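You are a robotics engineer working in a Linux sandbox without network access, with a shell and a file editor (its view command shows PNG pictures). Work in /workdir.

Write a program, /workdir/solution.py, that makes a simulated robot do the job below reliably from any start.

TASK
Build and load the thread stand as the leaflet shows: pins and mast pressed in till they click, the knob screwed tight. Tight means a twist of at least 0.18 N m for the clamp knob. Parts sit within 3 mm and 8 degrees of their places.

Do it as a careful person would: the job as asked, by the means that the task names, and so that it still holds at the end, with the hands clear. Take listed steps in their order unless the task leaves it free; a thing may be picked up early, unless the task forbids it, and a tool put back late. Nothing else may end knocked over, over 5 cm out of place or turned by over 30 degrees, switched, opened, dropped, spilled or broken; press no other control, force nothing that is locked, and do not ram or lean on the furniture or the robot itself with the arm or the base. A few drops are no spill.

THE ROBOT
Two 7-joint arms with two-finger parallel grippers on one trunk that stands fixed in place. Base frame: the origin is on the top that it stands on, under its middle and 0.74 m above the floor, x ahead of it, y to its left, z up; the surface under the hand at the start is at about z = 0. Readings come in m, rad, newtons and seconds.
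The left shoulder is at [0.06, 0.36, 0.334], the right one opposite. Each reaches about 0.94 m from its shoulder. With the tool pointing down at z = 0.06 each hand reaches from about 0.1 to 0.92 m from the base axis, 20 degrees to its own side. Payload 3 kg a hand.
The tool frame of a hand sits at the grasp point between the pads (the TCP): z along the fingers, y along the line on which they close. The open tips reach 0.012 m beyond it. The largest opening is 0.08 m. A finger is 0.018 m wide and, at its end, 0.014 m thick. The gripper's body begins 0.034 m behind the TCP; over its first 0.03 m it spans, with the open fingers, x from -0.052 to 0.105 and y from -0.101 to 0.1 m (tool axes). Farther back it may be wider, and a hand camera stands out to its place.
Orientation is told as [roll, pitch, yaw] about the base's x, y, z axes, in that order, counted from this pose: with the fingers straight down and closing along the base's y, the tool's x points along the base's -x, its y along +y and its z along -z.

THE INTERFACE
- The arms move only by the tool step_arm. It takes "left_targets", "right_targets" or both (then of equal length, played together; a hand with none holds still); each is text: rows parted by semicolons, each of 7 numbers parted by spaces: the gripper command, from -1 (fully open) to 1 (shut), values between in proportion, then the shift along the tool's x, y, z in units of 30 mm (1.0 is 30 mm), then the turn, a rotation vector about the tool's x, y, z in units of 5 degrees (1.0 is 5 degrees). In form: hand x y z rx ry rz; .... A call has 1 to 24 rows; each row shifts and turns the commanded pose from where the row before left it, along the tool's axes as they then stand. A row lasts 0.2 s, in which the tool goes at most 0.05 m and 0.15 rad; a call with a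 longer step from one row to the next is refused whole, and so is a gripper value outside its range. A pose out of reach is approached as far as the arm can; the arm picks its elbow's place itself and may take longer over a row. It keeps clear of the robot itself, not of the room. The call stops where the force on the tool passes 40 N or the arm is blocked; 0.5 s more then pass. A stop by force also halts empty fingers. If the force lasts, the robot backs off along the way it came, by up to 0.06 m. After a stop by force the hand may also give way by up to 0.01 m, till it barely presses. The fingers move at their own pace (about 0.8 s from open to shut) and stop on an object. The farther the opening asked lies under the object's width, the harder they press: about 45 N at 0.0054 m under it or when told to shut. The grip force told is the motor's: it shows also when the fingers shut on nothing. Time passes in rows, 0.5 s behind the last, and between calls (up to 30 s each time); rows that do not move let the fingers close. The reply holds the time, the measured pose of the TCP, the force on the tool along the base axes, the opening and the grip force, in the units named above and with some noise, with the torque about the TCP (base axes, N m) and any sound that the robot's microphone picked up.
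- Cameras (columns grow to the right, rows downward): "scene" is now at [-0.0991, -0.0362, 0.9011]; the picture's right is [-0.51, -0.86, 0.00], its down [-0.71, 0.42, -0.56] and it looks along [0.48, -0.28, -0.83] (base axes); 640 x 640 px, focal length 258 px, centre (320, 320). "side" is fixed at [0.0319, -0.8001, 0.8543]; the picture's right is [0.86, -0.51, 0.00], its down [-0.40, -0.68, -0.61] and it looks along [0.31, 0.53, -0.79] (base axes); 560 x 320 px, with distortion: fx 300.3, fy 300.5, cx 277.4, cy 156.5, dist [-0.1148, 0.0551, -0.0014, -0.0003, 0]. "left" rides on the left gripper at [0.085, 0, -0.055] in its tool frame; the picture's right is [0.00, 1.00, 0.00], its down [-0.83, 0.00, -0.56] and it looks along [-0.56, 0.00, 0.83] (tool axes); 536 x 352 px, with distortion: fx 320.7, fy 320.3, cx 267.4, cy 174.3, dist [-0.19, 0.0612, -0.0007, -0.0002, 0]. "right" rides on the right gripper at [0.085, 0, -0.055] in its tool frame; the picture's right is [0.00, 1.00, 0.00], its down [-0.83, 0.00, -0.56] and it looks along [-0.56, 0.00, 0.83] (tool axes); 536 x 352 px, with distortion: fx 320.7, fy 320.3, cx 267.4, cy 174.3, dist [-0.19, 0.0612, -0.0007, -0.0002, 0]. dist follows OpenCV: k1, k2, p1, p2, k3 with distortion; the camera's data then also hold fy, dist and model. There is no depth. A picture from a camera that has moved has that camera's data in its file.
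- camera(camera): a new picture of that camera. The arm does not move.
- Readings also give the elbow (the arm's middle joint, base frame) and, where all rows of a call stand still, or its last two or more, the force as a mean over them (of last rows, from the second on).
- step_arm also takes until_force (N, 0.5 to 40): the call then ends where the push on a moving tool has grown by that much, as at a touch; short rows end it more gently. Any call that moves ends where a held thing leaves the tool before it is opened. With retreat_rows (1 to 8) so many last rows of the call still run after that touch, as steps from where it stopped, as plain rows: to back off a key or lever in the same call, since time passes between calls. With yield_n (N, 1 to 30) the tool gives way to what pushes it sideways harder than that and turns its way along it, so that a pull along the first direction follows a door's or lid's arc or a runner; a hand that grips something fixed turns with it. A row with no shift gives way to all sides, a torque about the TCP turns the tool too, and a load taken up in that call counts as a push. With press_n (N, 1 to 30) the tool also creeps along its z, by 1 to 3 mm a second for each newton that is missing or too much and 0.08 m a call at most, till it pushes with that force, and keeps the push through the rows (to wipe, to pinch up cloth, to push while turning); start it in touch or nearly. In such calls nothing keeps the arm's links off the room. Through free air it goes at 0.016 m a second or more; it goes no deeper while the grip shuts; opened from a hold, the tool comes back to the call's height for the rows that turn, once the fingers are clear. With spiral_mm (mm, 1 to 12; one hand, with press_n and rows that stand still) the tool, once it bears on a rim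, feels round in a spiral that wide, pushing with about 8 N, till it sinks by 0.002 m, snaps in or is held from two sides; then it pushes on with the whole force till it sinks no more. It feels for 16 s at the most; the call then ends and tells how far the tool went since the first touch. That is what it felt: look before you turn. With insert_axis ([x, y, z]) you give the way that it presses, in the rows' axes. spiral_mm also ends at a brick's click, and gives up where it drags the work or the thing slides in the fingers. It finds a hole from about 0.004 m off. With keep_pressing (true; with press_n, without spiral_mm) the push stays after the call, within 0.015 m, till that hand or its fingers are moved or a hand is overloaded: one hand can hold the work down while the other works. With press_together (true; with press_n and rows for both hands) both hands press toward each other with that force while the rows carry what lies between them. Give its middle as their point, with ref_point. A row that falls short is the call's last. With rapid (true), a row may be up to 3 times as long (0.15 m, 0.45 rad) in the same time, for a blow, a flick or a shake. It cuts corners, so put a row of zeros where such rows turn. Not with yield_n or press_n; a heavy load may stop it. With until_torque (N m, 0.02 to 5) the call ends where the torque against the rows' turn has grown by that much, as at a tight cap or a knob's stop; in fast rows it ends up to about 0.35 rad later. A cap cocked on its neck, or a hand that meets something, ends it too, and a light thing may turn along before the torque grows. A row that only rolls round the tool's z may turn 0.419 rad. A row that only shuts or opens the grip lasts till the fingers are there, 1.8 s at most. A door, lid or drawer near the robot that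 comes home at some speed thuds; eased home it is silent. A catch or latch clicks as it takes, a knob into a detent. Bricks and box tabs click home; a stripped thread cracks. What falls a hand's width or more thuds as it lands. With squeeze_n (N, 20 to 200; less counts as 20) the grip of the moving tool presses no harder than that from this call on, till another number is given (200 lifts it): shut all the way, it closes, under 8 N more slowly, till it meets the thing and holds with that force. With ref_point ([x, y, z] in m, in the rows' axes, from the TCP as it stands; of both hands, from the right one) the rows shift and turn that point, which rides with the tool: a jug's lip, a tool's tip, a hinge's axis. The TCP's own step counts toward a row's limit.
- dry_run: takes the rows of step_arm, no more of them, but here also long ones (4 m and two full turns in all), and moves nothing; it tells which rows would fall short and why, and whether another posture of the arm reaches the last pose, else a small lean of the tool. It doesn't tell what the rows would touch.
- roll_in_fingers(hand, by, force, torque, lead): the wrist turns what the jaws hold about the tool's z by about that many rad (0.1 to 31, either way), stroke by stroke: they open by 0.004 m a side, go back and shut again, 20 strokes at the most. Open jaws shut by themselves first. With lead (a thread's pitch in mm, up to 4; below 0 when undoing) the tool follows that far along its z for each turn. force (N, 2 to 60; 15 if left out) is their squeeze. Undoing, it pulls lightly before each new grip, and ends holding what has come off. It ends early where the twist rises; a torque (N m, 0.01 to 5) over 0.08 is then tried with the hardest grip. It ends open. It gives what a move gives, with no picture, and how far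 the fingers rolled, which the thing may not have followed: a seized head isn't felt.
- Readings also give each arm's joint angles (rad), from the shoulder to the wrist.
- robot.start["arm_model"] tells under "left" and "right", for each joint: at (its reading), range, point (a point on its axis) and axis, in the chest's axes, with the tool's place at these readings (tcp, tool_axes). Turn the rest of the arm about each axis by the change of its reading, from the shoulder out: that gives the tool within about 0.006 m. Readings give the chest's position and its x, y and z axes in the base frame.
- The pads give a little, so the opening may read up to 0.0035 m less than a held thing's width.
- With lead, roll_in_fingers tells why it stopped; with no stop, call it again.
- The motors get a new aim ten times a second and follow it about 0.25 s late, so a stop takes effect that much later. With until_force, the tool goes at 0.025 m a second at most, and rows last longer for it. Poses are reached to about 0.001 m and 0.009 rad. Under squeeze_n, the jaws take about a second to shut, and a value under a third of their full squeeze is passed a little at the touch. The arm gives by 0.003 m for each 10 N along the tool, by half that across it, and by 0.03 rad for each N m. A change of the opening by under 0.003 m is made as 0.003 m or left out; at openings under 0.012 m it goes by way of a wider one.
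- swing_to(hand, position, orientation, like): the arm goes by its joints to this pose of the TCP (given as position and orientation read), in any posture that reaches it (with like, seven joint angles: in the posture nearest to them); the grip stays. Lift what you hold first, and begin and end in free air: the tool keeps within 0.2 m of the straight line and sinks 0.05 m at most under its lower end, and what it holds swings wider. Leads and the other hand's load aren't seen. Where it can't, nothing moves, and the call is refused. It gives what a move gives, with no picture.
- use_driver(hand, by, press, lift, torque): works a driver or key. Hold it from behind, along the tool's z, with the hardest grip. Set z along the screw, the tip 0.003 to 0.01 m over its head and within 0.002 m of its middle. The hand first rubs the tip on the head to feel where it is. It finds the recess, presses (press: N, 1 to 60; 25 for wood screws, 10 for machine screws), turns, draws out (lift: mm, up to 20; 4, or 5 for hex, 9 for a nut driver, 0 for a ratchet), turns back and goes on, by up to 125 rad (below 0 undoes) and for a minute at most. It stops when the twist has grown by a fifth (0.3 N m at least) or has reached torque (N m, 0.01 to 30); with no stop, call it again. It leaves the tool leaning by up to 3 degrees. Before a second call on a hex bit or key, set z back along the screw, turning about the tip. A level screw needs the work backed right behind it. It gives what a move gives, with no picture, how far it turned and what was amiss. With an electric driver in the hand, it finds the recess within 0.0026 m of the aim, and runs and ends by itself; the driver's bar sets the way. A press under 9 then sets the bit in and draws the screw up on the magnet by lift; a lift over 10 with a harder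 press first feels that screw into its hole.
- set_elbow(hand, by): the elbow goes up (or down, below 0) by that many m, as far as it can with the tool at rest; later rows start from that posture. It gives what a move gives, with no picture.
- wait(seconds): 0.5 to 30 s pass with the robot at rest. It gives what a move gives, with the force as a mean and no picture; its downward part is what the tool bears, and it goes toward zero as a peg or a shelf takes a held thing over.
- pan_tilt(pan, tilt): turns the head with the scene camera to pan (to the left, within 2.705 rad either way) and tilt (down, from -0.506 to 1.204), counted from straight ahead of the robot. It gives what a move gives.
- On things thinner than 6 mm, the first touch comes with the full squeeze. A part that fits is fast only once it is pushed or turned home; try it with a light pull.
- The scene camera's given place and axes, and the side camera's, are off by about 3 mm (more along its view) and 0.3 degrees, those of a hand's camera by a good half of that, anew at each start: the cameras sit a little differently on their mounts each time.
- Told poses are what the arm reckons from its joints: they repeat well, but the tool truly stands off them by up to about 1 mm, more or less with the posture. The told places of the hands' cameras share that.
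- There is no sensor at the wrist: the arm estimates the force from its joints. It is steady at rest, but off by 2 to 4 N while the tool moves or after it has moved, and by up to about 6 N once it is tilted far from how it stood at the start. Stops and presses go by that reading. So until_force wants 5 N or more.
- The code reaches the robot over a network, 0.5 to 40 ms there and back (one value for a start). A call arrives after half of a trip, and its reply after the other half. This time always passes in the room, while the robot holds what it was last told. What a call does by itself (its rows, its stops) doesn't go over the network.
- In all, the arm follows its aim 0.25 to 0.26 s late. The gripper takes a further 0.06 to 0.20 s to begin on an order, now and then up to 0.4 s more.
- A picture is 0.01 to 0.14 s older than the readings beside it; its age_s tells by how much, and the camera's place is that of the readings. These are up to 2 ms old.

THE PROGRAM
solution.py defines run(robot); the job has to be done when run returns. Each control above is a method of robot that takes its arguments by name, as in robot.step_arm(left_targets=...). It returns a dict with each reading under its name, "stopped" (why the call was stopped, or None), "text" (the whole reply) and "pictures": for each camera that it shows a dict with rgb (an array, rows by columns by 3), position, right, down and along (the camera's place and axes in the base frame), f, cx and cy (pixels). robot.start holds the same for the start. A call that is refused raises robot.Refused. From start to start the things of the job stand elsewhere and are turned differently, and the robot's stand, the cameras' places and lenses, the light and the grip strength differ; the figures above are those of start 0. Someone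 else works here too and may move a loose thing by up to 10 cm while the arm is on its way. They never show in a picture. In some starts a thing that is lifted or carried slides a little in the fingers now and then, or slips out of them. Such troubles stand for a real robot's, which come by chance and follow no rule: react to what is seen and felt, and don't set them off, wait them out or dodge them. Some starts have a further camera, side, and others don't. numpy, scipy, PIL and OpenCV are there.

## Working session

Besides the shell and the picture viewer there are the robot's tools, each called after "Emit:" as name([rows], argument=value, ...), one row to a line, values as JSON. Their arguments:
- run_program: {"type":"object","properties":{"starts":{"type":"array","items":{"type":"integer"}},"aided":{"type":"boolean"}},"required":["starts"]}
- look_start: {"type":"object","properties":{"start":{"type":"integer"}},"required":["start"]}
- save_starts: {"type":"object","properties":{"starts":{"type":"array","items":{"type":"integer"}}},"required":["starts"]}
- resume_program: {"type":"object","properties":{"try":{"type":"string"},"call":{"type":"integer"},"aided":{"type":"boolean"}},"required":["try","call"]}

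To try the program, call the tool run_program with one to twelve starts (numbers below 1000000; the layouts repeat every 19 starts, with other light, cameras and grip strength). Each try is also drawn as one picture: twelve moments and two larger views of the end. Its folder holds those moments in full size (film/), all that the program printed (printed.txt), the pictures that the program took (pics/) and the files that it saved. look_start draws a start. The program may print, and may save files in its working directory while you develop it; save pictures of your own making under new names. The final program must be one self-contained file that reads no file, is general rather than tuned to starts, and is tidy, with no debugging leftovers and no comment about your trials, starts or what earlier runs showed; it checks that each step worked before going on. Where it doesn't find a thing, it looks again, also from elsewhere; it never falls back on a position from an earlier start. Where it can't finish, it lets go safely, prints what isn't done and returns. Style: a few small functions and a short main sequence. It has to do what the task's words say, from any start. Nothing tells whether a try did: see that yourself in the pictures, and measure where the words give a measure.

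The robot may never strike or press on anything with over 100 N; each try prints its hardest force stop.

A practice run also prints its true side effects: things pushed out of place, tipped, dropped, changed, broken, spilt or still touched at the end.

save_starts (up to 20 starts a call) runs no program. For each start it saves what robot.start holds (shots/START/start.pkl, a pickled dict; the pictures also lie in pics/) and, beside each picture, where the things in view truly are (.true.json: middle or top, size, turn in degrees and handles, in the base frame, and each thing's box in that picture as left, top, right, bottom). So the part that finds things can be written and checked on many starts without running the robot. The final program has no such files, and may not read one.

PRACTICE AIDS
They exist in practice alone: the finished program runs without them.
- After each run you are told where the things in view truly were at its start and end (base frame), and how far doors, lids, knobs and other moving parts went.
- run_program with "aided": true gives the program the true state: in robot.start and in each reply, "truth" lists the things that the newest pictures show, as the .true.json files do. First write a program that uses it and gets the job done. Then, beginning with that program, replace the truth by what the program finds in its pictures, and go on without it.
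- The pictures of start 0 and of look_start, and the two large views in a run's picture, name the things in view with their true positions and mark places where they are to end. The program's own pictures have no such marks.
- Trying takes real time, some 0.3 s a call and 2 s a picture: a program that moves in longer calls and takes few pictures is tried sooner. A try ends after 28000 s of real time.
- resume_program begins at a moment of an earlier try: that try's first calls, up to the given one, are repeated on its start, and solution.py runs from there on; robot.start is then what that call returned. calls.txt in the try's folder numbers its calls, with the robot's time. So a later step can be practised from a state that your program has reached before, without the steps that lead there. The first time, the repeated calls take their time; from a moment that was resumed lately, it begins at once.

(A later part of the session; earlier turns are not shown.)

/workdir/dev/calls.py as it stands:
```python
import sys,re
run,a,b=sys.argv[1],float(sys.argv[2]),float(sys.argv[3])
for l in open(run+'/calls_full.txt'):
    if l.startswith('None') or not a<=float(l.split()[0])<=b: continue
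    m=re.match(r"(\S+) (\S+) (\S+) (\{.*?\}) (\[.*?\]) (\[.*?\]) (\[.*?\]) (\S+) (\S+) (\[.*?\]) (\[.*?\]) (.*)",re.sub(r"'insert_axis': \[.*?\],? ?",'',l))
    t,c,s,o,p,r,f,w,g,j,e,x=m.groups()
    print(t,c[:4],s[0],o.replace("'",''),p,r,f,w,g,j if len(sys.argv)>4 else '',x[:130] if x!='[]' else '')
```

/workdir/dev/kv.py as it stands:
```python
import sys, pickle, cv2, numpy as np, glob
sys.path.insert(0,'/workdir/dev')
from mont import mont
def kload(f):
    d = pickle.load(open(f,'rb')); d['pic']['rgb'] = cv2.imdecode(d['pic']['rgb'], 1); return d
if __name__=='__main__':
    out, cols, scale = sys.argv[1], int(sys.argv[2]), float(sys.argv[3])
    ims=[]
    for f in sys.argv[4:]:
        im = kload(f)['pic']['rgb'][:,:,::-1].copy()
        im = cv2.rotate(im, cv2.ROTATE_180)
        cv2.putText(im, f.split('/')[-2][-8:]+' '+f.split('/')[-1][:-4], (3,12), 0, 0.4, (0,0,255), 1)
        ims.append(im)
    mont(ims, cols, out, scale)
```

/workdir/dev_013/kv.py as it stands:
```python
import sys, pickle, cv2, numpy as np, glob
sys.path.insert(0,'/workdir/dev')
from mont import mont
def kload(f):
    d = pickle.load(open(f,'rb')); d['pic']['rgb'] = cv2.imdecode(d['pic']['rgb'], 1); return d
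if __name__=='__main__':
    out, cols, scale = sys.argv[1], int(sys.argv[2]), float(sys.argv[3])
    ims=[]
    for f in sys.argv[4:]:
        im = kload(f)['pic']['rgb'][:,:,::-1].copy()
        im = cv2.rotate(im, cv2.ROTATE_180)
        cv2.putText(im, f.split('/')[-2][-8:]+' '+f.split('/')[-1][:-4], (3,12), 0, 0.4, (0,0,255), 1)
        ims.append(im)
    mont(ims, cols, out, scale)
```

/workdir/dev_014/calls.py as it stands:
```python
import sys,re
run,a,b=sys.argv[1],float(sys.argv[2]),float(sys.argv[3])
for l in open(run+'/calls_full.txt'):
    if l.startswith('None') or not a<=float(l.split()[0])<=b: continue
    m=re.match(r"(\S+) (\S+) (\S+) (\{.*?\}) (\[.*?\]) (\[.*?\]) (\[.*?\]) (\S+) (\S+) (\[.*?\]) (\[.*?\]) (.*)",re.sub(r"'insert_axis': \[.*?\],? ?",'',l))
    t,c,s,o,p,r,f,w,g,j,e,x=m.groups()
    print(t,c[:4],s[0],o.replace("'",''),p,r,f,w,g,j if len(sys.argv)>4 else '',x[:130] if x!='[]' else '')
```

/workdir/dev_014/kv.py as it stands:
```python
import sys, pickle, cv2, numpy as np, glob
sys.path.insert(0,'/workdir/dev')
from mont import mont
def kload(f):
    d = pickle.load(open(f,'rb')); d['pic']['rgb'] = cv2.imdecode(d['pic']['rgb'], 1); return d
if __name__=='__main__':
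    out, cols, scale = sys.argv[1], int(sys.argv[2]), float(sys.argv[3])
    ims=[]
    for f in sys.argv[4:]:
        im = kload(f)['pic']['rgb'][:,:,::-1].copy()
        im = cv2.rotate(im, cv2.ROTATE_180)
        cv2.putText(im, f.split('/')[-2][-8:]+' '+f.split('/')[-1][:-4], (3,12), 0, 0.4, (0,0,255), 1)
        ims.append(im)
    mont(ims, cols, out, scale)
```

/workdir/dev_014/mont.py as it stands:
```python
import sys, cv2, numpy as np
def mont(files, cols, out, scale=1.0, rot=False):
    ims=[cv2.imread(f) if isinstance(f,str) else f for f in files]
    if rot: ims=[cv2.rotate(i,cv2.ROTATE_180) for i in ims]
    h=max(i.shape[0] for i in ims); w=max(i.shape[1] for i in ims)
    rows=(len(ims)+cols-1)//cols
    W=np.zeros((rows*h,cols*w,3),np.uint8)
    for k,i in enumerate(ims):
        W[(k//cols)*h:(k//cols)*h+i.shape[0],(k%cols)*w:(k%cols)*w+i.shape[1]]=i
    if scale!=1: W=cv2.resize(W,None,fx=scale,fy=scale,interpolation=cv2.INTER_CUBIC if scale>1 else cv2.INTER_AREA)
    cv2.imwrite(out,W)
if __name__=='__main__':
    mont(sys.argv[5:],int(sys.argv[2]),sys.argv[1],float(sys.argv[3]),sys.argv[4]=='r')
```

View /workdir/v/a.png

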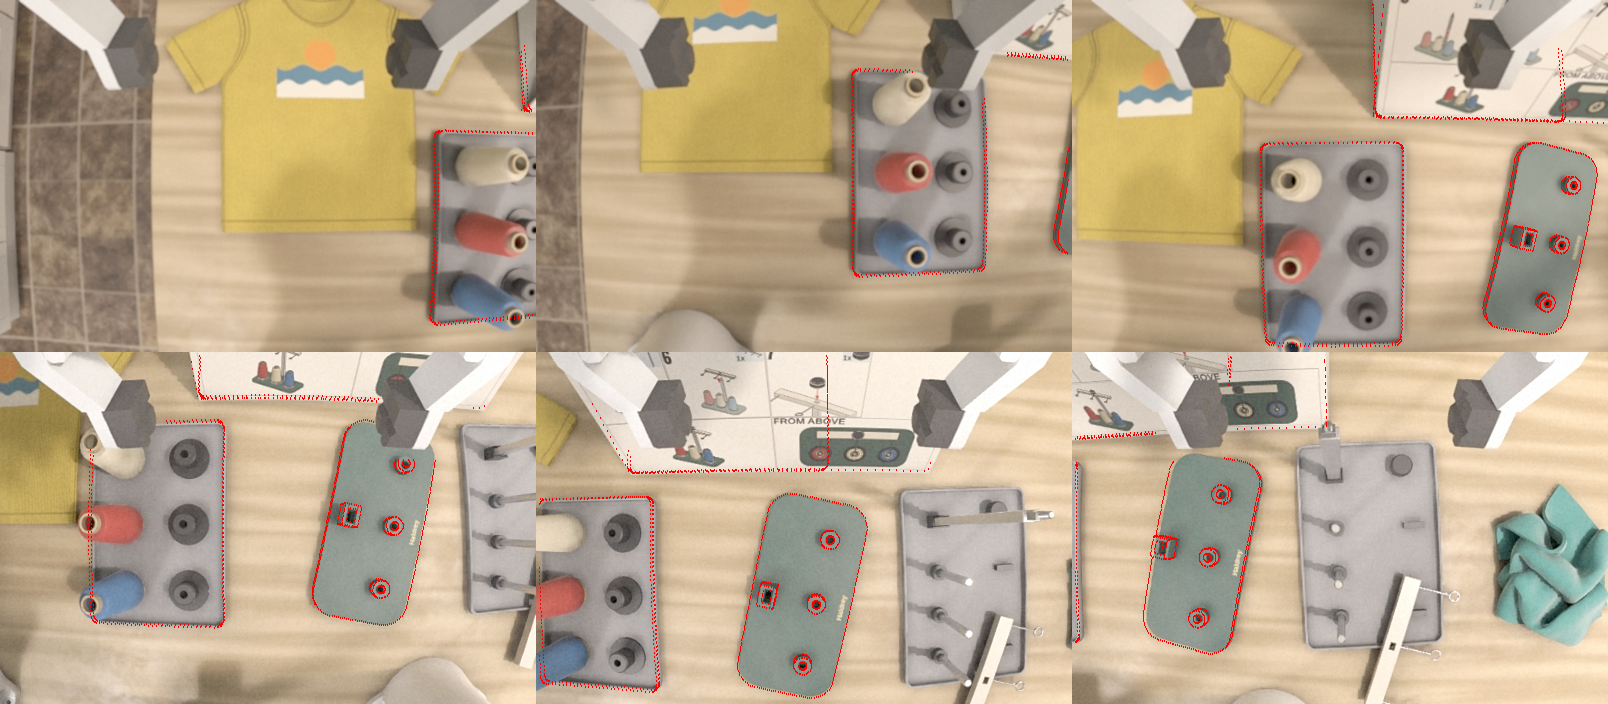

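```bash
cd /workdir; for s in 133 147 141 146 140 138; do echo "=== $s"; grep -n -B3 -A1 -E "^[a-z]" runs/016_start$s/log.txt | grep -v "^--" | cut -c1-210 | head -24; done
```

```text
=== 133
41-[  98] dry left left hand would fall short: row 1 (row 1: the arm would meet the other arm; short by 0.07 m and 0.0 rad; another posture of the arm reaches the last p
42-[  98] dry left left hand would fall short: row 1 (row 1: the arm would meet the other arm; short by 0.054 m and 0.0 rad; another posture of the arm reaches the last 
43-[  98] dry left left hand would fall short: row 1 (row 1: the arm would meet the other arm; short by 0.028 m and 0.0 rad; another posture of the arm reaches the last 
44:pin: the left arm finds no free way
45-[  98] RETRY
149-[ 728] roll 0.2365 the twist at the wrist rose to the torque asked for
150-[ 730]   see k054 knob 0.50  [0.3017, -0.2455, 0.224] yaw 71.5 tilt 0.0 err [-0.3, -2.5, -0.0]
151-The thread stand is built and loaded.
152:fitted 12 real 1503 pics 54
=== 147
69-[ 196] dry left left hand would fall short: row 19, 20, 21, 22, 23 (row 19: the arm would meet the other arm; short by 0.045 m and 0.07 rad; another posture of the ar
70-[ 196] dry left left hand would fall short: row 17, 18, 19 (row 17: the arm would meet the other arm; short by 0.061 m and 0.0 rad; another posture of the arm reaches
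71-[ 196] dry left left hand would fall short: row 20, 21, 22, 23 (row 20: the arm would meet the other arm; short by 0.049 m and 0.0 rad; another posture of the arm rea
72:pin: the left arm finds no free way
73-[ 196] RETRY
111-[ 452] == red cone left cost 0.0469 fails 0 direct [-0.61, 0.32, 0.08, 0.61, 0.0, 0.0] [-1.18, 0.6, 0.1, 0.11, 0.0, 0.0]
112-[ 460]   see k042 red cone 0.73  [0.3242, 0.1747, 0.004] yaw 0.0 tilt 0.0 err [1.2, -0.3, 0.0]
113-[ 470] step_arm ['stopped in row 5 (left hand): the held thing left the tool; the commanded pose is now the measured one']
114:red cone: it slipped out of the fingers
115-[ 470] RETRY
163-[ 890] roll 0.2381 the twist at the wrist rose to the torque asked for
164-[ 892]   see k069 knob 0.46  [0.1921, -0.1487, 0.224] yaw 103.3 tilt 0.0 err [1.1, 0.3, -0.0]
165-The thread stand is built and loaded.
166:fitted 12 real 1579 pics 69
=== 141
76-[ 383]   see k038 cream cone 0.72  [0.2174, 0.0215, 0.0296] yaw -71.6 tilt 0.0 err [0.4, 0.5, 0.6]
77-[ 392] == blue cone right cost 0.5295 fails 0 direct [1.28, 0.68, 0.08, 0.03, -0.0, -0.2] [1.2, 0.35, 0.1, 0.95, -0.0, -0.2]
78-[ 392] dry right right hand would fall short: row 19, 20, 21, 22 (row 19: the arm would meet the other arm; short by 0.061 m and 0.035 rad; another posture of the arm 
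79:blue cone: the right arm finds no free way
80-[ 392] RETRY
121-[ 612]   see k057 guide 0.76  [0.2525, -0.0324, 0.2105] yaw -147.7 tilt 1.2 err [-0.3, 0.9, -1.0]
122-[ 612] == knob right cost 1.2101 fails 0 direct [0.18, 0.37, 0.02, -0.96, 0.0, 0.0] [1.04, 0.38, 0.25, 0.07, 0.0, 0.0]
123-[ 623]   see k058 knob 0.47  [0.4286, -0.2944, 0.004] yaw 0.0 tilt 0.0 err [-1.4, 0.6, 0.0]
124:knob: the fingers missed it
125-[ 631] RETRY
143-[ 890] roll 0.2381 the twist at the wrist rose to the torque asked for
144-[ 892]   see k070 knob 0.51  [0.2534, -0.0324, 0.224] yaw 2.7 tilt 0.0 err [0.4, 0.6, -0.0]
145-The thread stand is built and loaded.
146:fitted 12 real 1710 pics 70
=== 146
81-[ 594] down [0.1544, -0.8217, 69.9947] steps [[-0.4,0.8,-2.3],[-0.3,0.4,-0.0],[-0.0,0.1,-0.6],[-0.1,-0.1,0.3]]
82-[ 612]   see k045 base 0.64  [0.2142, 0.0838, 0.0] yaw -21.7 tilt 0.0 err [0.2, -0.2, -0.0]
83-[ 619] down [0.1691, -0.0065, 29.0966] steps [[-0.9,1.1,-3.0],[0.2,0.3,-0.0],[-0.1,0.7,-0.0],[0.1,-0.6,-0.5]]
84:cream cone: it does not go in
85-[ 638] RETRY
110-[ 780] == mast right cost 0.0291 fails 0 direct [0.51, 0.42, 0.2, 0.22, 0.0, 0.0] [1.23, 0.51, 0.2, 0.75, 0.0, 0.0]
111-[ 787]   see k061 mast 0.55  [0.4294, -0.1514, 0.004] yaw 86.6 tilt 0.3 err [0.2, 0.2, -0.0]
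112-[ 795] step_arm ['stopped in row 5 (right hand): the held thing left the tool; the commanded pose is now the measured one']
113:mast: it slipped out of the fingers
114-[ 795] RETRY
148-[1140] roll 0.2387 the twist at the wrist rose to the torque asked for
149-[1142]   see k079 knob 0.46  [0.2303, 0.1251, 0.224] yaw 113.5 tilt 0.0 err [0.3, 1.1, -0.0]
150-The thread stand is built and loaded.
151:fitted 12 real 2301 pics 79
=== 140
67-[ 410] == blue cone left cost 0.004 fails 0 direct [-0.2, 0.36, 0.08, -0.06, 0.0, 0.0] [-1.19, 0.41, 0.1, -0.07, 0.0, 0.0]
68-[ 414]   see k039 blue cone 0.62  [0.4086, 0.2893, 0.004] yaw 0.0 tilt 0.0 err [-0.4, 0.3, 0.0]
69-[ 423] step_arm ['stopped in row 5 (left hand): the held thing left the tool; the commanded pose is now the measured one']
70:blue cone: it slipped out of the fingers
71-[ 423] RETRY
112-[ 787] roll 0.2409 the twist at the wrist rose to the torque asked for
113-[ 789]   see k060 knob 0.40  [0.2927, 0.0512, 0.224] yaw 107.6 tilt 0.0 err [-0.3, 0.2, 0.0]
114-The thread stand is built and loaded.
115:fitted 12 real 1504 pics 60
=== 138
41-[ 213]   see k023 pin 0.44  [0.2395, -0.0812, 0.012] yaw -1.9 tilt 0.0 err [0.5, -1.2, -0.0]
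42-[ 226] == holder right cost 0.0067 fails 0 direct [0.91, 0.55, 0.02, -0.13, 0.0, 0.0] [1.18, 0.49, 0.08, 0.09, 0.0, 0.0]
43-[ 236]   see k024 holder 0.02 NO  [0.3933, 0.0754, 0.0] yaw 0.0 tilt 0.0 err [3.3, 51.4, 0.0]
44:holder: it is no longer where it was
45-[ 236] RETRY
120-[ 827] roll 0.2381 the twist at the wrist rose to the torque asked for
121-[ 829]   see k061 knob 0.48  [0.3059, 0.0031, 0.224] yaw 103.1 tilt 0.0 err [0.9, 0.1, -0.0]
122-The thread stand is built and loaded.
123:fitted 12 real 1569 pics 61
```

```bash
cd /workdir; sed -n 66,112p runs/016_start146/log.txt | cut -c1-200; python dev/calls.py runs/016_start146 440 520 | cut -c1-260
```

```text
[ 423]   see k038 base 0.61  [0.2154, 0.0829, 0.0] yaw -21.6 tilt 0.0 err [1.4, -1.1, -0.0]
[ 430] down [1.0282, -0.6154, 29.5948] steps [[-2.7,1.9,-1.4],[0.4,-0.3,-0.0],[0.2,0.4,0.3],[0.2,0.6,-0.1]]
[ 449]   see k039 base 0.60  [0.2141, 0.0845, 0.0] yaw -21.8 tilt 0.0 err [0.1, 0.5, -0.0]
[ 454] down [0.2132, -0.4266, 69.8963] steps [[-0.7,-0.3,-1.6],[0.4,-0.0,0.2],[0.2,0.6,-0.7],[-0.3,-0.2,0.1]]
[ 473]   see k040 base 0.62  [0.2141, 0.0835, 0.0] yaw -21.7 tilt 0.0 err [0.1, -0.5, -0.0]
[ 478] down [0.6361, -0.2913, 69.7963] steps [[0.9,0.2,-2.6],[-0.4,-0.2,-0.0],[-0.3,0.0,-0.0],[0.6,-0.1,-0.4]]
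[ 496]   see k041 base 0.63  [0.214, 0.0837, 0.0] yaw -21.7 tilt 0.0 err [0.0, -0.3, -0.0]
[ 501] down [-0.1687, -0.1012, 69.696] steps [[-0.2,0.6,-3.4],[0.4,-0.3,0.2],[0.6,-0.3,0.5],[-0.6,0.6,0.1]]
[ 518] step_arm ['the left tool went since the first touch: [0.0041, -0.0018, -0.0407]', 'stopped in row 5 (left hand): it sank and bears again, or is held from two sides; the commanded pose is now th
[ 519] down [1.7721, -1.9461, 28.9207]
[ 538]   see k042 base 0.66  [0.2143, 0.0834, 0.0] yaw -21.8 tilt 0.0 err [0.3, -0.6, -0.0]
[ 543] down [0.3236, -0.8474, 69.9953] steps [[0.8,1.6,-2.1],[-0.1,0.5,-0.0],[-0.2,0.3,-0.5],[0.5,-0.5,0.2]]
[ 562]   see k043 base 0.63  [0.2142, 0.0837, 0.0] yaw -21.8 tilt 0.0 err [0.2, -0.3, -0.0]
[ 567] down [-0.0267, 0.3007, 69.0955] steps [[-0.0,0.2,-2.8],[-0.0,0.2,-0.2],[-0.0,0.4,0.3],[0.3,-0.7,-0.5]]
[ 589]   see k044 base 0.65  [0.2151, 0.0838, 0.0] yaw -21.7 tilt 0.0 err [1.1, -0.2, -0.0]
[ 594] down [0.1544, -0.8217, 69.9947] steps [[-0.4,0.8,-2.3],[-0.3,0.4,-0.0],[-0.0,0.1,-0.6],[-0.1,-0.1,0.3]]
[ 612]   see k045 base 0.64  [0.2142, 0.0838, 0.0] yaw -21.7 tilt 0.0 err [0.2, -0.2, -0.0]
[ 619] down [0.1691, -0.0065, 29.0966] steps [[-0.9,1.1,-3.0],[0.2,0.3,-0.0],[-0.1,0.7,-0.0],[0.1,-0.6,-0.5]]
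cream cone: it does not go in
[ 638] RETRY
[ 684] views 9
[ 684]   see k054 base 0.70  [0.2142, 0.0838, 0.0] yaw -21.7 tilt 0.0 err [0.2, -0.2, -0.0]
[ 684]   see k054 tray 0.59  [0.3272, 0.3297, 0.0] yaw 0.1 tilt 0.0 err [2.2, -0.3, -0.0]
[ 684]   see k054 tray 0.56  [0.3331, -0.1922, 0.0] yaw 177.2 tilt 0.0 err [2.1, -0.2, -7.0]
[ 684]   see k054 leaflet 0.63  [0.5008, 0.0705, 0.0] yaw 0.1 tilt 0.0 err [2.3, 5.6, -0.0]
[ 684]   see k054 rack 0.57 ['0.16'] [0.3313, -0.1912, 0.0] yaw -3.2 tilt 0.0 err [0.3, 0.8, 0.0]
[ 684]   see k054 blue cone 0.62  [0.2384, 0.3932, 0.004] yaw 0.0 tilt 0.0 err [0.4, 0.2, 0.0]
[ 684]   see k054 guide 0.76  [0.2368, -0.1997, 0.0099] yaw -11.0 tilt 3.6 err [0.5, -0.1, -0.2]
[ 684]   see k054 mast 0.49  [0.4284, -0.1514, 0.004] yaw 87.1 tilt 0.2 err [-0.2, 0.6, -0.0]
[ 684]   see k054 knob 0.65  [0.4339, -0.242, 0.004] yaw 0.0 tilt 0.0 err [0.9, -0.0, 0.0]
[ 684]   see k054 cream cone 0.59 ['0.04'] [0.4169, 0.3765, 0.004] yaw 0.0 tilt 0.0 err [-0.1, -0.5, 0.0]
[ 694] == cream cone left cost 0.0345 fails 1 direct [0.05, 0.36, 0.08, 0.22, 0.0, 0.0] [-1.11, 0.33, 0.1, -0.84, 0.0, 0.0]
[ 700]   see k055 cream cone 0.69  [0.4177, 0.3766, 0.004] yaw 0.0 tilt 0.0 err [0.7, -0.4, 0.0]
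[ 715]   see k056 base 0.67  [0.2137, 0.0836, 0.0] yaw -21.4 tilt 0.0 err [-0.3, -0.4, -0.0]
[ 721] down [0.5427, 0.7794, 43.2998] steps [[0.4,0.4,-0.5],[-0.3,-0.4,0.2],[-0.5,-0.3,-0.0],[0.0,0.6,-0.5]]
[ 726] step_arm ['the left tool went since the first touch: [-0.0008, 0.0004, -0.0114]', 'stopped in row 5 (left hand): it sank and bears again, or is held from two sides; the commanded pose is now th
[ 727] down [0.5949, 0.6695, 30.6032]
[ 736] step_arm ['the left tool went since the first touch: [0.0032, -0.0012, -0.0276]', 'stopped in row 5 (left hand): it sank and bears again, or is held from two sides; the commanded pose is now th
[ 739]   see k057 cream cone 0.69  [0.207, 0.0654, 0.0285] yaw -126.4 tilt 0.0 err [0.0, 0.4, -0.5]
[ 739] == blue cone left cost 0.8684 fails 0 direct [0.21, 0.3, 0.08, 0.83, 0.0, 0.6] [-1.01, 0.51, 0.1, 0.64, -0.0, 0.6]
[ 747]   see k058 blue cone 0.69  [0.2386, 0.3935, 0.004] yaw 0.0 tilt 0.0 err [0.6, 0.5, 0.0]
[ 760]   see k059 base 0.67  [0.2145, 0.0836, 0.0] yaw -21.5 tilt 0.0 err [0.5, -0.4, -0.0]
[ 768] down [0.5543, -0.7341, -0.0007] steps [[0.5,0.6,1.1],[-0.5,-0.8,-0.4],[0.1,1.0,-0.0],[-0.0,-0.6,0.1]]
[ 770]   see k060 blue cone 0.68  [0.2868, 0.035, 0.0289] yaw -81.5 tilt 0.0 err [-0.2, 1.0, -0.1]
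[ 780] == mast right cost 0.0291 fails 0 direct [0.51, 0.42, 0.2, 0.22, 0.0, 0.0] [1.23, 0.51, 0.2, 0.75, 0.0, 0.0]
[ 787]   see k061 mast 0.55  [0.4294, -0.1514, 0.004] yaw 86.6 tilt 0.3 err [0.2, 0.2, -0.0]
[ 795] step_arm ['stopped in row 5 (right hand): the held thing left the tool; the commanded pose is now the measured one']
446.9 step l {press_n: 8, spiral_mm: 3} [0.2094, 0.0607, 0.1312] [0.012, -0.009, -1.164] [3.4, 3.1, 6.6] 0.038 20.1  ['the left tool went since the first touch: [0.0005, -0.0027, -0.0009]']
449.0 step l {} [0.2057, 0.065, 0.2114] [0.005, -0.009, -1.166] [1.1, -0.6, -2.0] 0.038 20.3  
450.2 step l {until_force: 6} [0.2058, 0.0654, 0.1977] [0.005, -0.009, -1.166] [1.4, 0.7, -0.5] 0.038 20.3  
451.1 step l {until_force: 6} [0.2068, 0.0656, 0.1915] [0.007, -0.009, -1.166] [0.6, 0.4, -0.2] 0.038 20.5  
452.0 step l {until_force: 6} [0.2066, 0.0662, 0.1836] [0.007, -0.009, -1.166] [1.8, 1.3, -1.1] 0.038 20.6  
452.7 step l {until_force: 6} [0.2062, 0.0655, 0.1794] [0.005, -0.009, -1.166] [1.4, 0.3, 0.0] 0.038 20.7  
453.9 step l {until_force: 6} [0.2066, 0.0652, 0.1722] [0.007, -0.009, -1.166] [0.3, 0.3, 0.9] 0.038 20.5  ["stopped in row 3 (left hand): the force on the tool changed by as much as was asked; the commanded pose now lies on the row's li
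471.0 step l {press_n: 8, spiral_mm: 4} [0.207, 0.0642, 0.172] [0.007, -0.009, -1.161] [1.2, 1.2, 5.1] 0.038 20.4  ['the left tool went since the first touch: [0.0006, -0.0008, -0.0001]']
472.6 step l {} [0.2062, 0.0653, 0.2098] [0.007, -0.009, -1.17] [2.5, 0.9, -3.0] 0.038 20.8  
473.8 step l {until_force: 6} [0.2074, 0.0637, 0.1967] [0.007, -0.01, -1.17] [1.3, 1.7, -0.1] 0.038 20.4  
474.7 step l {until_force: 6} [0.2061, 0.0633, 0.1913] [0.007, -0.01, -1.17] [1.1, 1.6, 0.4] 0.038 20.8  
475.6 step l {until_force: 6} [0.2062, 0.0635, 0.1843] [0.007, -0.01, -1.17] [1.4, 1.4, 0.5] 0.038 20.2  
476.5 step l {until_force: 6} [0.2072, 0.0633, 0.1789] [0.007, -0.009, -1.17] [1.7, 0.3, -0.1] 0.038 21.0  
477.7 step l {until_force: 6} [0.2072, 0.0631, 0.1721] [0.007, -0.009, -1.17] [1.4, 0.9, -0.3] 0.038 20.9  ["stopped in row 4 (left hand): the force on the tool changed by as much as was asked; the commanded pose now lies on the row's li
494.9 step l {press_n: 8, spiral_mm: 5} [0.2108, 0.0672, 0.172] [0.007, -0.012, -1.169] [-0.3, 0.4, 4.9] 0.038 20.4  ['the left tool went since the first touch: [0.003, 0.0046, 0.0]']
496.4 step l {} [0.2054, 0.0652, 0.2103] [0.009, -0.002, -1.169] [2.0, 1.3, -2.5] 0.038 20.6  
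497.6 step l {until_force: 6} [0.2069, 0.0664, 0.1959] [0.007, -0.01, -1.169] [1.2, -0.6, 0.0] 0.038 19.9  
498.3 step l {until_force: 6} [0.2075, 0.0655, 0.1915] [0.007, -0.01, -1.169] [0.9, 0.7, -0.1] 0.038 20.5  
499.2 step l {until_force: 6} [0.2077, 0.0655, 0.1848] [0.007, -0.01, -1.169] [1.2, 0.6, 0.3] 0.038 20.9  
500.2 step l {until_force: 6} [0.2065, 0.0664, 0.1794] [0.007, -0.01, -1.169] [1.0, 0.0, 0.2] 0.038 20.7  
501.4 step l {until_force: 6} [0.2069, 0.0657, 0.172] [0.007, -0.01, -1.169] [0.5, 1.7, 1.1] 0.038 20.6  ["stopped in row 3 (left hand): the force on the tool changed by as much as was asked; the commanded pose now lies on the row's li
518.0 step l {press_n: 8, spiral_mm: 6} [0.2112, 0.0644, 0.1312] [-0.025, -0.003, -1.169] [1.0, -0.6, 0.0] 0.038 20.7  ['the left tool went since the first touch: [0.0041, -0.0018, -0.0407]', 'stopped in row 5 (left hand): it sank and bears again, o
518.9 step l {until_force: 6} [0.2112, 0.0643, 0.1312] [-0.025, -0.003, -1.169] [0.4, 1.6, 2.8] 0.038 20.1  ["stopped in row 2 (left hand): the force on the tool changed by as much as was asked; the commanded pose now lies on the row's li
```

```bash
cd /workdir; sed -n 33,47p runs/016_start133/log.txt | cut -c1-330; python dev/calls.py runs/016_start133 70 100 j| cut -c1-260; echo; sed -n 60,73p runs/016_start147/log.txt | cut -c1-330; python dev/calls.py runs/016_start147 170 200 j| cut -c1-260;
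```

```text
[  98]   see k012 mast 0.42  [0.4193, -0.4566, 0.004] yaw 89.7 tilt 0.2 err [-0.3, -1.5, -0.0]
[  98]   see k012 knob 0.53 ['0.33'] [0.4288, -0.546, 0.004] yaw 0.0 tilt 0.0 err [-1.2, -1.0, 0.0]
[  98]   see k012 pin 0.46 ['0.44'] [0.2895, -0.456, 0.004] yaw -0.0 tilt 0.1 err [-0.4, -1.0, -0.0]
[  98]   see k012 pin 0.44 ['0.43'] [0.3494, -0.4562, 0.004] yaw -0.0 tilt 0.2 err [-0.5, -1.1, -0.0]
[  98]   see k012 pin 0.43  [0.2296, -0.4563, 0.004] yaw -0.0 tilt 0.1 err [-0.4, -1.3, -0.0]
[  98] dry left left hand would fall short: row 1, 2 (row 1: the arm would meet the other arm; short by 0.04 m and 0.0 rad; another posture of the arm reaches the las
[  98] dry left left hand would fall short: row 1 (row 1: the arm would meet the other arm; short by 0.066 m and 0.0 rad; another posture of the arm reaches the last 
[  98] dry left left hand would fall short: row 1 (row 1: the arm would meet the other arm; short by 0.016 m and 0.0 rad; another posture of the arm reaches the last 
[  98] dry left left hand would fall short: row 1 (row 1: the arm would meet the other arm; short by 0.07 m and 0.0 rad; another posture of the arm reaches the last p
[  98] dry left left hand would fall short: row 1 (row 1: the arm would meet the other arm; short by 0.054 m and 0.0 rad; another posture of the arm reaches the last 
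[  98] dry left left hand would fall short: row 1 (row 1: the arm would meet the other arm; short by 0.028 m and 0.0 rad; another posture of the arm reaches the last 
pin: the left arm finds no free way
[  98] RETRY
[  98] dry left left hand would fall short: row 1 (row 1: the arm would meet the other arm; short by 0.057 m and 0.0 rad; another posture of the arm reaches the last 
[ 160] views 6
72.5 step r {} [0.3704, -0.1777, 0.2808] [-0.003, -0.003, -0.776] [1.1, 1.8, -0.6] 0.0799 0.2 [-0.237, -0.698, 0.757, 2.698, 0.527, 1.059, 0.888] 
79.1 step r {} [0.2564, -0.7888, 0.362] [-0.002, -0.002, -1.255] [-0.6, 1.2, -0.9] 0.0799 0.1 [-1.03, -0.253, -0.105, 2.271, -0.031, 1.121, 0.14] 
80.9 step r {} [0.1904, -0.8235, 0.3606] [-0.004, -0.002, -1.297] [1.3, 2.5, 0.6] 0.0799 0.1 [-1.084, -0.225, -0.199, 2.241, -0.052, 1.119, 0.042] 
86.6 step l {} [0.5959, 0.175, 0.3598] [-0.002, 0.002, -1.283] [0.0, 0.8, -0.3] 0.0799 0.0 [0.4, 0.038, -0.068, 1.948, 0.002, 1.157, -0.953] 
90.1 step l {} [0.2516, -0.2287, 0.2786] [0.0, 0.005, -2.738] [0.6, 0.4, 0.3] 0.0799 0.1 [0.932, 0.278, 0.353, 1.862, -0.117, 1.021, -1.405] 
95.6 step l {} [0.3512, -0.1921, 0.171] [0.005, 0.002, -0.353] [-1.0, 0.0, -0.4] 0.0799 0.1 [1.183, 0.426, -0.103, 1.922, 0.054, 0.801, 0.698] 
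98.5 step l {} [0.2518, -0.2282, 0.2785] [0.002, -0.004, 0.06] [0.5, 0.0, 0.9] 0.0799 0.0 [1.358, 0.262, -0.11, 1.866, 0.03, 1.016, 1.295] 

[ 196] dry left left hand would fall short: row 17, 18, 19, 20, 21 (row 17: the arm would meet the other arm; short by 0.048 m and 0.0 rad; another posture of the arm
[ 196] dry left left hand would fall short: row 16, 17, 18, 19, 20 (row 16: the arm would meet the other arm; short by 0.058 m and 0.0 rad; another posture of the arm
[ 196] dry left left hand would fall short: row 12, 13, 14, 15, 16, 17, 18, 19, 20, 21 (row 12: the arm would meet the other arm; short by 0.034 m and 0.0 rad; anothe
[ 196] dry left left hand would fall short: row 12, 13, 14, 15, 16, 17, 18, 19, 20, 21, 22, 23 (row 12: the arm would meet the other arm; short by 0.043 m and 0.0 rad
[ 196] dry left left hand would fall short: row 12, 13, 14 (row 12: the arm would meet the other arm; short by 0.049 m and 0.0 rad; another posture of the arm reaches
[ 196] == pin left cost 0.631 fails 3 direct [-1.26, 0.71, 0.08, -2.41, -0.0, 0.2] [-1.29, 0.46, 0.09, -0.05, 0.0, 0.2]
[ 196] dry left left hand would fall short: row 13, 14, 15, 16, 17, 18 (row 13: the arm would meet the other arm; short by 0.006 m and 0.035 rad; another posture of t
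[ 196] dry left left hand would fall short: row 19, 20, 21, 22, 23 (row 19: the arm would meet the other arm; short by 0.005 m and 0.0 rad; another posture of the arm
[ 196] dry left left hand would fall short: row 20, 21, 22, 23 (row 20: the arm would meet the other arm; short by 0.03 m and 0.0 rad; another posture of the arm reac
[ 196] dry left left hand would fall short: row 19, 20, 21, 22, 23 (row 19: the arm would meet the other arm; short by 0.045 m and 0.07 rad; another posture of the ar
[ 196] dry left left hand would fall short: row 17, 18, 19 (row 17: the arm would meet the other arm; short by 0.061 m and 0.0 rad; another posture of the arm reaches
[ 196] dry left left hand would fall short: row 20, 21, 22, 23 (row 20: the arm would meet the other arm; short by 0.049 m and 0.0 rad; another posture of the arm rea
pin: the left arm finds no free way
[ 196] RETRY
173.8 step l {} [0.2303, -0.3553, 0.1399] [0.0, -0.398, -2.625] [0.1, 1.3, 1.0] 0.032 0.0 [0.541, 1.11, 1.012, 1.454, -0.6, 0.92, -1.1] 
175.7 step l {until_force: 10} [0.2299, -0.3553, 0.1151] [0.0, -0.398, -2.625] [1.3, 2.0, 0.1] 0.032 0.0 [0.555, 1.141, 0.984, 1.452, -0.614, 0.885, -1.105] 
177.0 step l {until_force: 10} [0.2293, -0.3554, 0.0994] [0.0, -0.398, -2.625] [0.2, 1.6, 1.6] 0.032 0.0 [0.567, 1.162, 0.967, 1.443, -0.621, 0.866, -1.11] 
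178.1 step l {until_force: 10} [0.2292, -0.3555, 0.0885] [0.0, -0.398, -2.625] [-0.8, 0.9, 2.5] 0.032 0.0 [0.574, 1.178, 0.955, 1.438, -0.627, 0.852, -1.114] 
179.1 step l {until_force: 10} [0.2299, -0.3558, 0.0796] [0.0, -0.398, -2.624] [1.0, 1.1, 1.9] 0.032 0.1 [0.581, 1.192, 0.946, 1.429, -0.63, 0.845, -1.119] 
180.2 step l {squeeze_n: 200} [0.2299, -0.3558, 0.0797] [0.0, -0.398, -2.624] [1.1, 1.3, 1.9] 0.01 43.3 [0.581, 1.192, 0.946, 1.429, -0.63, 0.845, -1.119] 
181.7 step l {} [0.2302, -0.355, 0.1301] [0.0, -0.398, -2.624] [0.2, 1.6, -0.5] 0.01 42.9 [0.541, 1.127, 1.011, 1.454, -0.62, 0.909, -1.096] 
184.4 step l {} [0.2487, -0.1193, 0.136] [0.0, -0.401, -1.862] [-0.1, 0.7, 0.1] 0.01 43.2 [-0.019, 0.482, 1.035, 2.506, -0.586, 0.155, -0.382] 
185.7 step l {until_force: 6} [0.2493, -0.1201, 0.1231] [0.0, -0.401, -1.862] [-0.1, 1.1, 0.8] 0.01 43.1 [0.052, 0.496, 0.955, 2.496, -0.609, 0.126, -0.367] 
186.6 step l {until_force: 6} [0.2475, -0.1205, 0.1124] [-0.002, -0.41, -1.864] [0.6, 1.8, 1.0] 0.01 42.6 [0.112, 0.511, 0.89, 2.491, -0.63, 0.089, -0.356] 
187.5 step l {until_force: 6} [0.2474, -0.1206, 0.1077] [-0.002, -0.41, -1.864] [-0.3, 2.5, 0.8] 0.01 43.6 [0.138, 0.517, 0.86, 2.487, -0.639, 0.077, -0.351] 
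188.5 step l {until_force: 6} [0.2486, -0.1202, 0.1014] [-0.002, -0.41, -1.864] [0.4, 0.3, 1.0] 0.01 43.2 [0.166, 0.525, 0.826, 2.484, -0.649, 0.061, -0.347] 
189.8 step l {until_force: 6} [0.2477, -0.1199, 0.0915] [-0.005, -0.409, -1.863] [0.3, 2.1, -2.0] 0.01 42.8 [0.211, 0.541, 0.777, 2.475, -0.66, 0.044, -0.339] ["stopped in row 4 (left hand): the force on the tool changed by as much as was asked; the commanded 
191.3 step l {press_n: 15, } [0.2479, -0.1208, 0.088] [-0.005, -0.401, -1.866] [-4.0, 6.1, 14.0] 0.01 43.0 [0.23, 0.546, 0.759, 2.466, -0.663, 0.045, -0.337] ['heard: snap']
192.9 step l {press_n: 15, } [0.2479, -0.1206, 0.088] [-0.002, -0.405, -1.867] [-2.0, 3.5, 15.0] 0.01 43.2 [0.236, 0.545, 0.752, 2.47, -0.667, 0.037, -0.335] 
194.2 step l {} [0.2477, -0.1207, 0.088] [-0.002, -0.403, -1.866] [0.1, 1.4, 1.9] 0.032 0.0 [0.239, 0.543, 0.75, 2.47, -0.665, 0.037, -0.333] 
195.6 step l {} [0.2478, -0.1207, 0.1429] [-0.002, -0.403, -1.866] [0.6, 1.0, 0.0] 0.032 0.1 [-0.052, 0.476, 1.077, 2.506, -0.567, 0.173, -0.394] 
199.7 step l {} [0.2478, -0.1209, 0.1428] [-0.002, -0.403, -1.866] [0.3, 1.0, 0.1] 0.032 0.2 [-0.051, 0.478, 1.077, 2.506, -0.569, 0.171, -0.396] 
```

```bash
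cd /workdir; python dev/calls.py runs/016_start141 615 634 j| cut -c1-260; echo; grep -n "passed its limit" runs/016_start14*/calls_full.txt runs/016_start13[368]/calls_full.txt | cut -c1-330;  python dev/calls.py runs/016_start140 414 440 | cut -c1-260; python dev/kv.py v/a.png 3 1 runs/016_start146/k0{37,38,39,42,45,56}.pkl
```

```text
618.5 step r {} [0.3407, -0.2218, 0.2834] [0.005, 0.159, 1.128] [-1.7, -0.6, 1.8] 0.0504 0.0 [-1.874, 0.803, 2.419, 2.726, -0.571, 1.297, -0.15] 
623.0 step r {} [0.4276, -0.2944, 0.0788] [0.001, 0.002, 0.002] [-0.3, 0.2, 2.0] 0.0504 0.0 [-1.902, -0.204, 2.218, 2.768, 0.592, 0.298, -0.248] 
624.8 step r {until_force: 10} [0.4278, -0.2943, 0.0532] [0.0, 0.002, 0.002] [-1.9, -0.7, 3.4] 0.0504 0.1 [-2.073, -0.307, 2.44, 2.721, 0.834, 0.269, -0.428] 
625.9 step r {until_force: 10} [0.4283, -0.2945, 0.0402] [0.0, 0.002, 0.002] [-0.2, -0.8, 4.4] 0.0504 0.0 [-2.142, -0.356, 2.524, 2.695, 0.935, 0.255, -0.508] 
627.1 step r {until_force: 10} [0.4285, -0.2941, 0.028] [0.0, 0.002, 0.002] [-0.7, -0.7, 3.2] 0.0504 0.1 [-2.122, -0.421, 2.529, 2.66, 1.077, 0.272, -0.614] 
628.0 step r {until_force: 10} [0.4294, -0.2944, 0.0203] [0.001, 0.002, 0.002] [-2.4, -1.5, 4.1] 0.0504 0.0 [-2.091, -0.469, 2.51, 2.635, 1.171, 0.297, -0.684] 
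629.3 step r {squeeze_n: 200} [0.4293, -0.2944, 0.0202] [0.001, 0.002, 0.002] [-2.6, -1.5, 4.0] 0.0 23.9 [-2.093, -0.469, 2.512, 2.635, 1.171, 0.295, -0.684] 
630.6 step r {} [0.4293, -0.2944, 0.0202] [0.001, 0.002, 0.002] [-2.3, -1.3, 4.1] 0.0497 0.1 [-2.093, -0.469, 2.512, 2.635, 1.171, 0.295, -0.684] 
631.4 step r {} [0.4293, -0.2944, 0.0202] [0.001, 0.002, 0.002] [-2.4, -1.4, 4.1] 0.0497 0.0 [-2.093, -0.469, 2.512, 2.635, 1.171, 0.295, -0.684] 

runs/016_start140/calls_full.txt:212:425.2 step_arm left {'until_force': 6} [0.4083, 0.2892, 0.1127] [-0.002, 0.0, -1.045] [-1.2, 0.0, 4.3] 0.0 17.8 [0.105, -0.065, 0.101, 2.868, 0.023, 0.339, -0.862] [0.1211, 0.3451, 0.6549] ['stops so far: 1, the hardest at 40 N', 'stopped in row 5 (left hand): the force on the tool passed its
414.5 step l {} [0.4106, 0.2879, 0.1386] [0.002, 0.002, -1.052] [-0.4, 0.5, 0.2] 0.0721 0.0  
416.3 step l {until_force: 10} [0.4103, 0.2884, 0.1131] [0.004, 0.002, -1.056] [0.0, 0.4, 1.4] 0.0721 0.1  
417.6 step l {until_force: 10} [0.4088, 0.289, 0.0983] [0.004, 0.002, -1.054] [-1.0, -0.1, 1.8] 0.0721 0.0  
418.7 step l {until_force: 10} [0.4079, 0.2895, 0.0856] [0.004, 0.002, -1.054] [-0.5, 0.3, 1.7] 0.0721 0.0  
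419.6 step l {until_force: 10} [0.4089, 0.2899, 0.0784] [0.004, 0.002, -1.054] [-0.9, 0.2, 2.6] 0.0721 0.1  
421.3 step l {squeeze_n: 20} [0.4087, 0.2898, 0.0783] [0.002, 0.0, -1.054] [-0.7, 0.5, 1.9] 0.0442 18.4  
422.7 step l {} [0.4083, 0.2895, 0.1278] [0.007, -0.004, -1.054] [0.5, 1.5, -1.2] 0.0319 0.0  ['stopped in row 5 (left hand): the held thing left the tool; the commanded pose is now the measured one']
423.8 step l {} [0.4082, 0.2895, 0.1277] [-0.002, 0.0, -1.045] [0.8, 1.6, -1.2] 0.0 17.9  
425.2 step l {until_force: 6} [0.4083, 0.2892, 0.1127] [-0.002, 0.0, -1.045] [-1.2, 0.0, 4.3] 0.0 17.8  ['stops so far: 1, the hardest at 40 N', 'stopped in row 5 (left hand): the force on the tool passed its limit at 40 N (the readin
427.0 step l {} [0.4083, 0.2892, 0.1129] [-0.002, 0.0, -1.045] [0.0, -0.1, -0.1] 0.0723 0.1  ['stops so far: 1, the hardest at 40 N']
431.0 step l {until_force: 15} [0.4085, 0.2896, 0.1999] [0.0, -0.002, -1.045] [0.8, -0.5, -2.4] 0.0723 0.1  ['stops so far: 1, the hardest at 40 N']
434.1 step l {} [0.4976, 0.2894, 0.266] [0.003, 0.604, 0.0] [-0.8, 1.6, -1.4] 0.08 0.0  ['stops so far: 1, the hardest at 40 N']
435.5 step l {} [0.4222, 0.3325, 0.2668] [0.002, 0.599, -0.001] [-0.9, 1.4, -1.5] 0.08 0.1  ['stops so far: 1, the hardest at 40 N']
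436.9 step l {} [0.4228, 0.2456, 0.2665] [0.003, 0.6, -0.001] [-1.3, 2.6, -2.0] 0.08 0.0  ['stops so far: 1, the hardest at 40 N']
438.9 step l {} [0.429, 0.3502, 0.3363] [0.0, 0.6, -0.001] [-1.4, -0.8, -1.9] 0.08 0.0  ['stops so far: 1, the hardest at 40 N']
```

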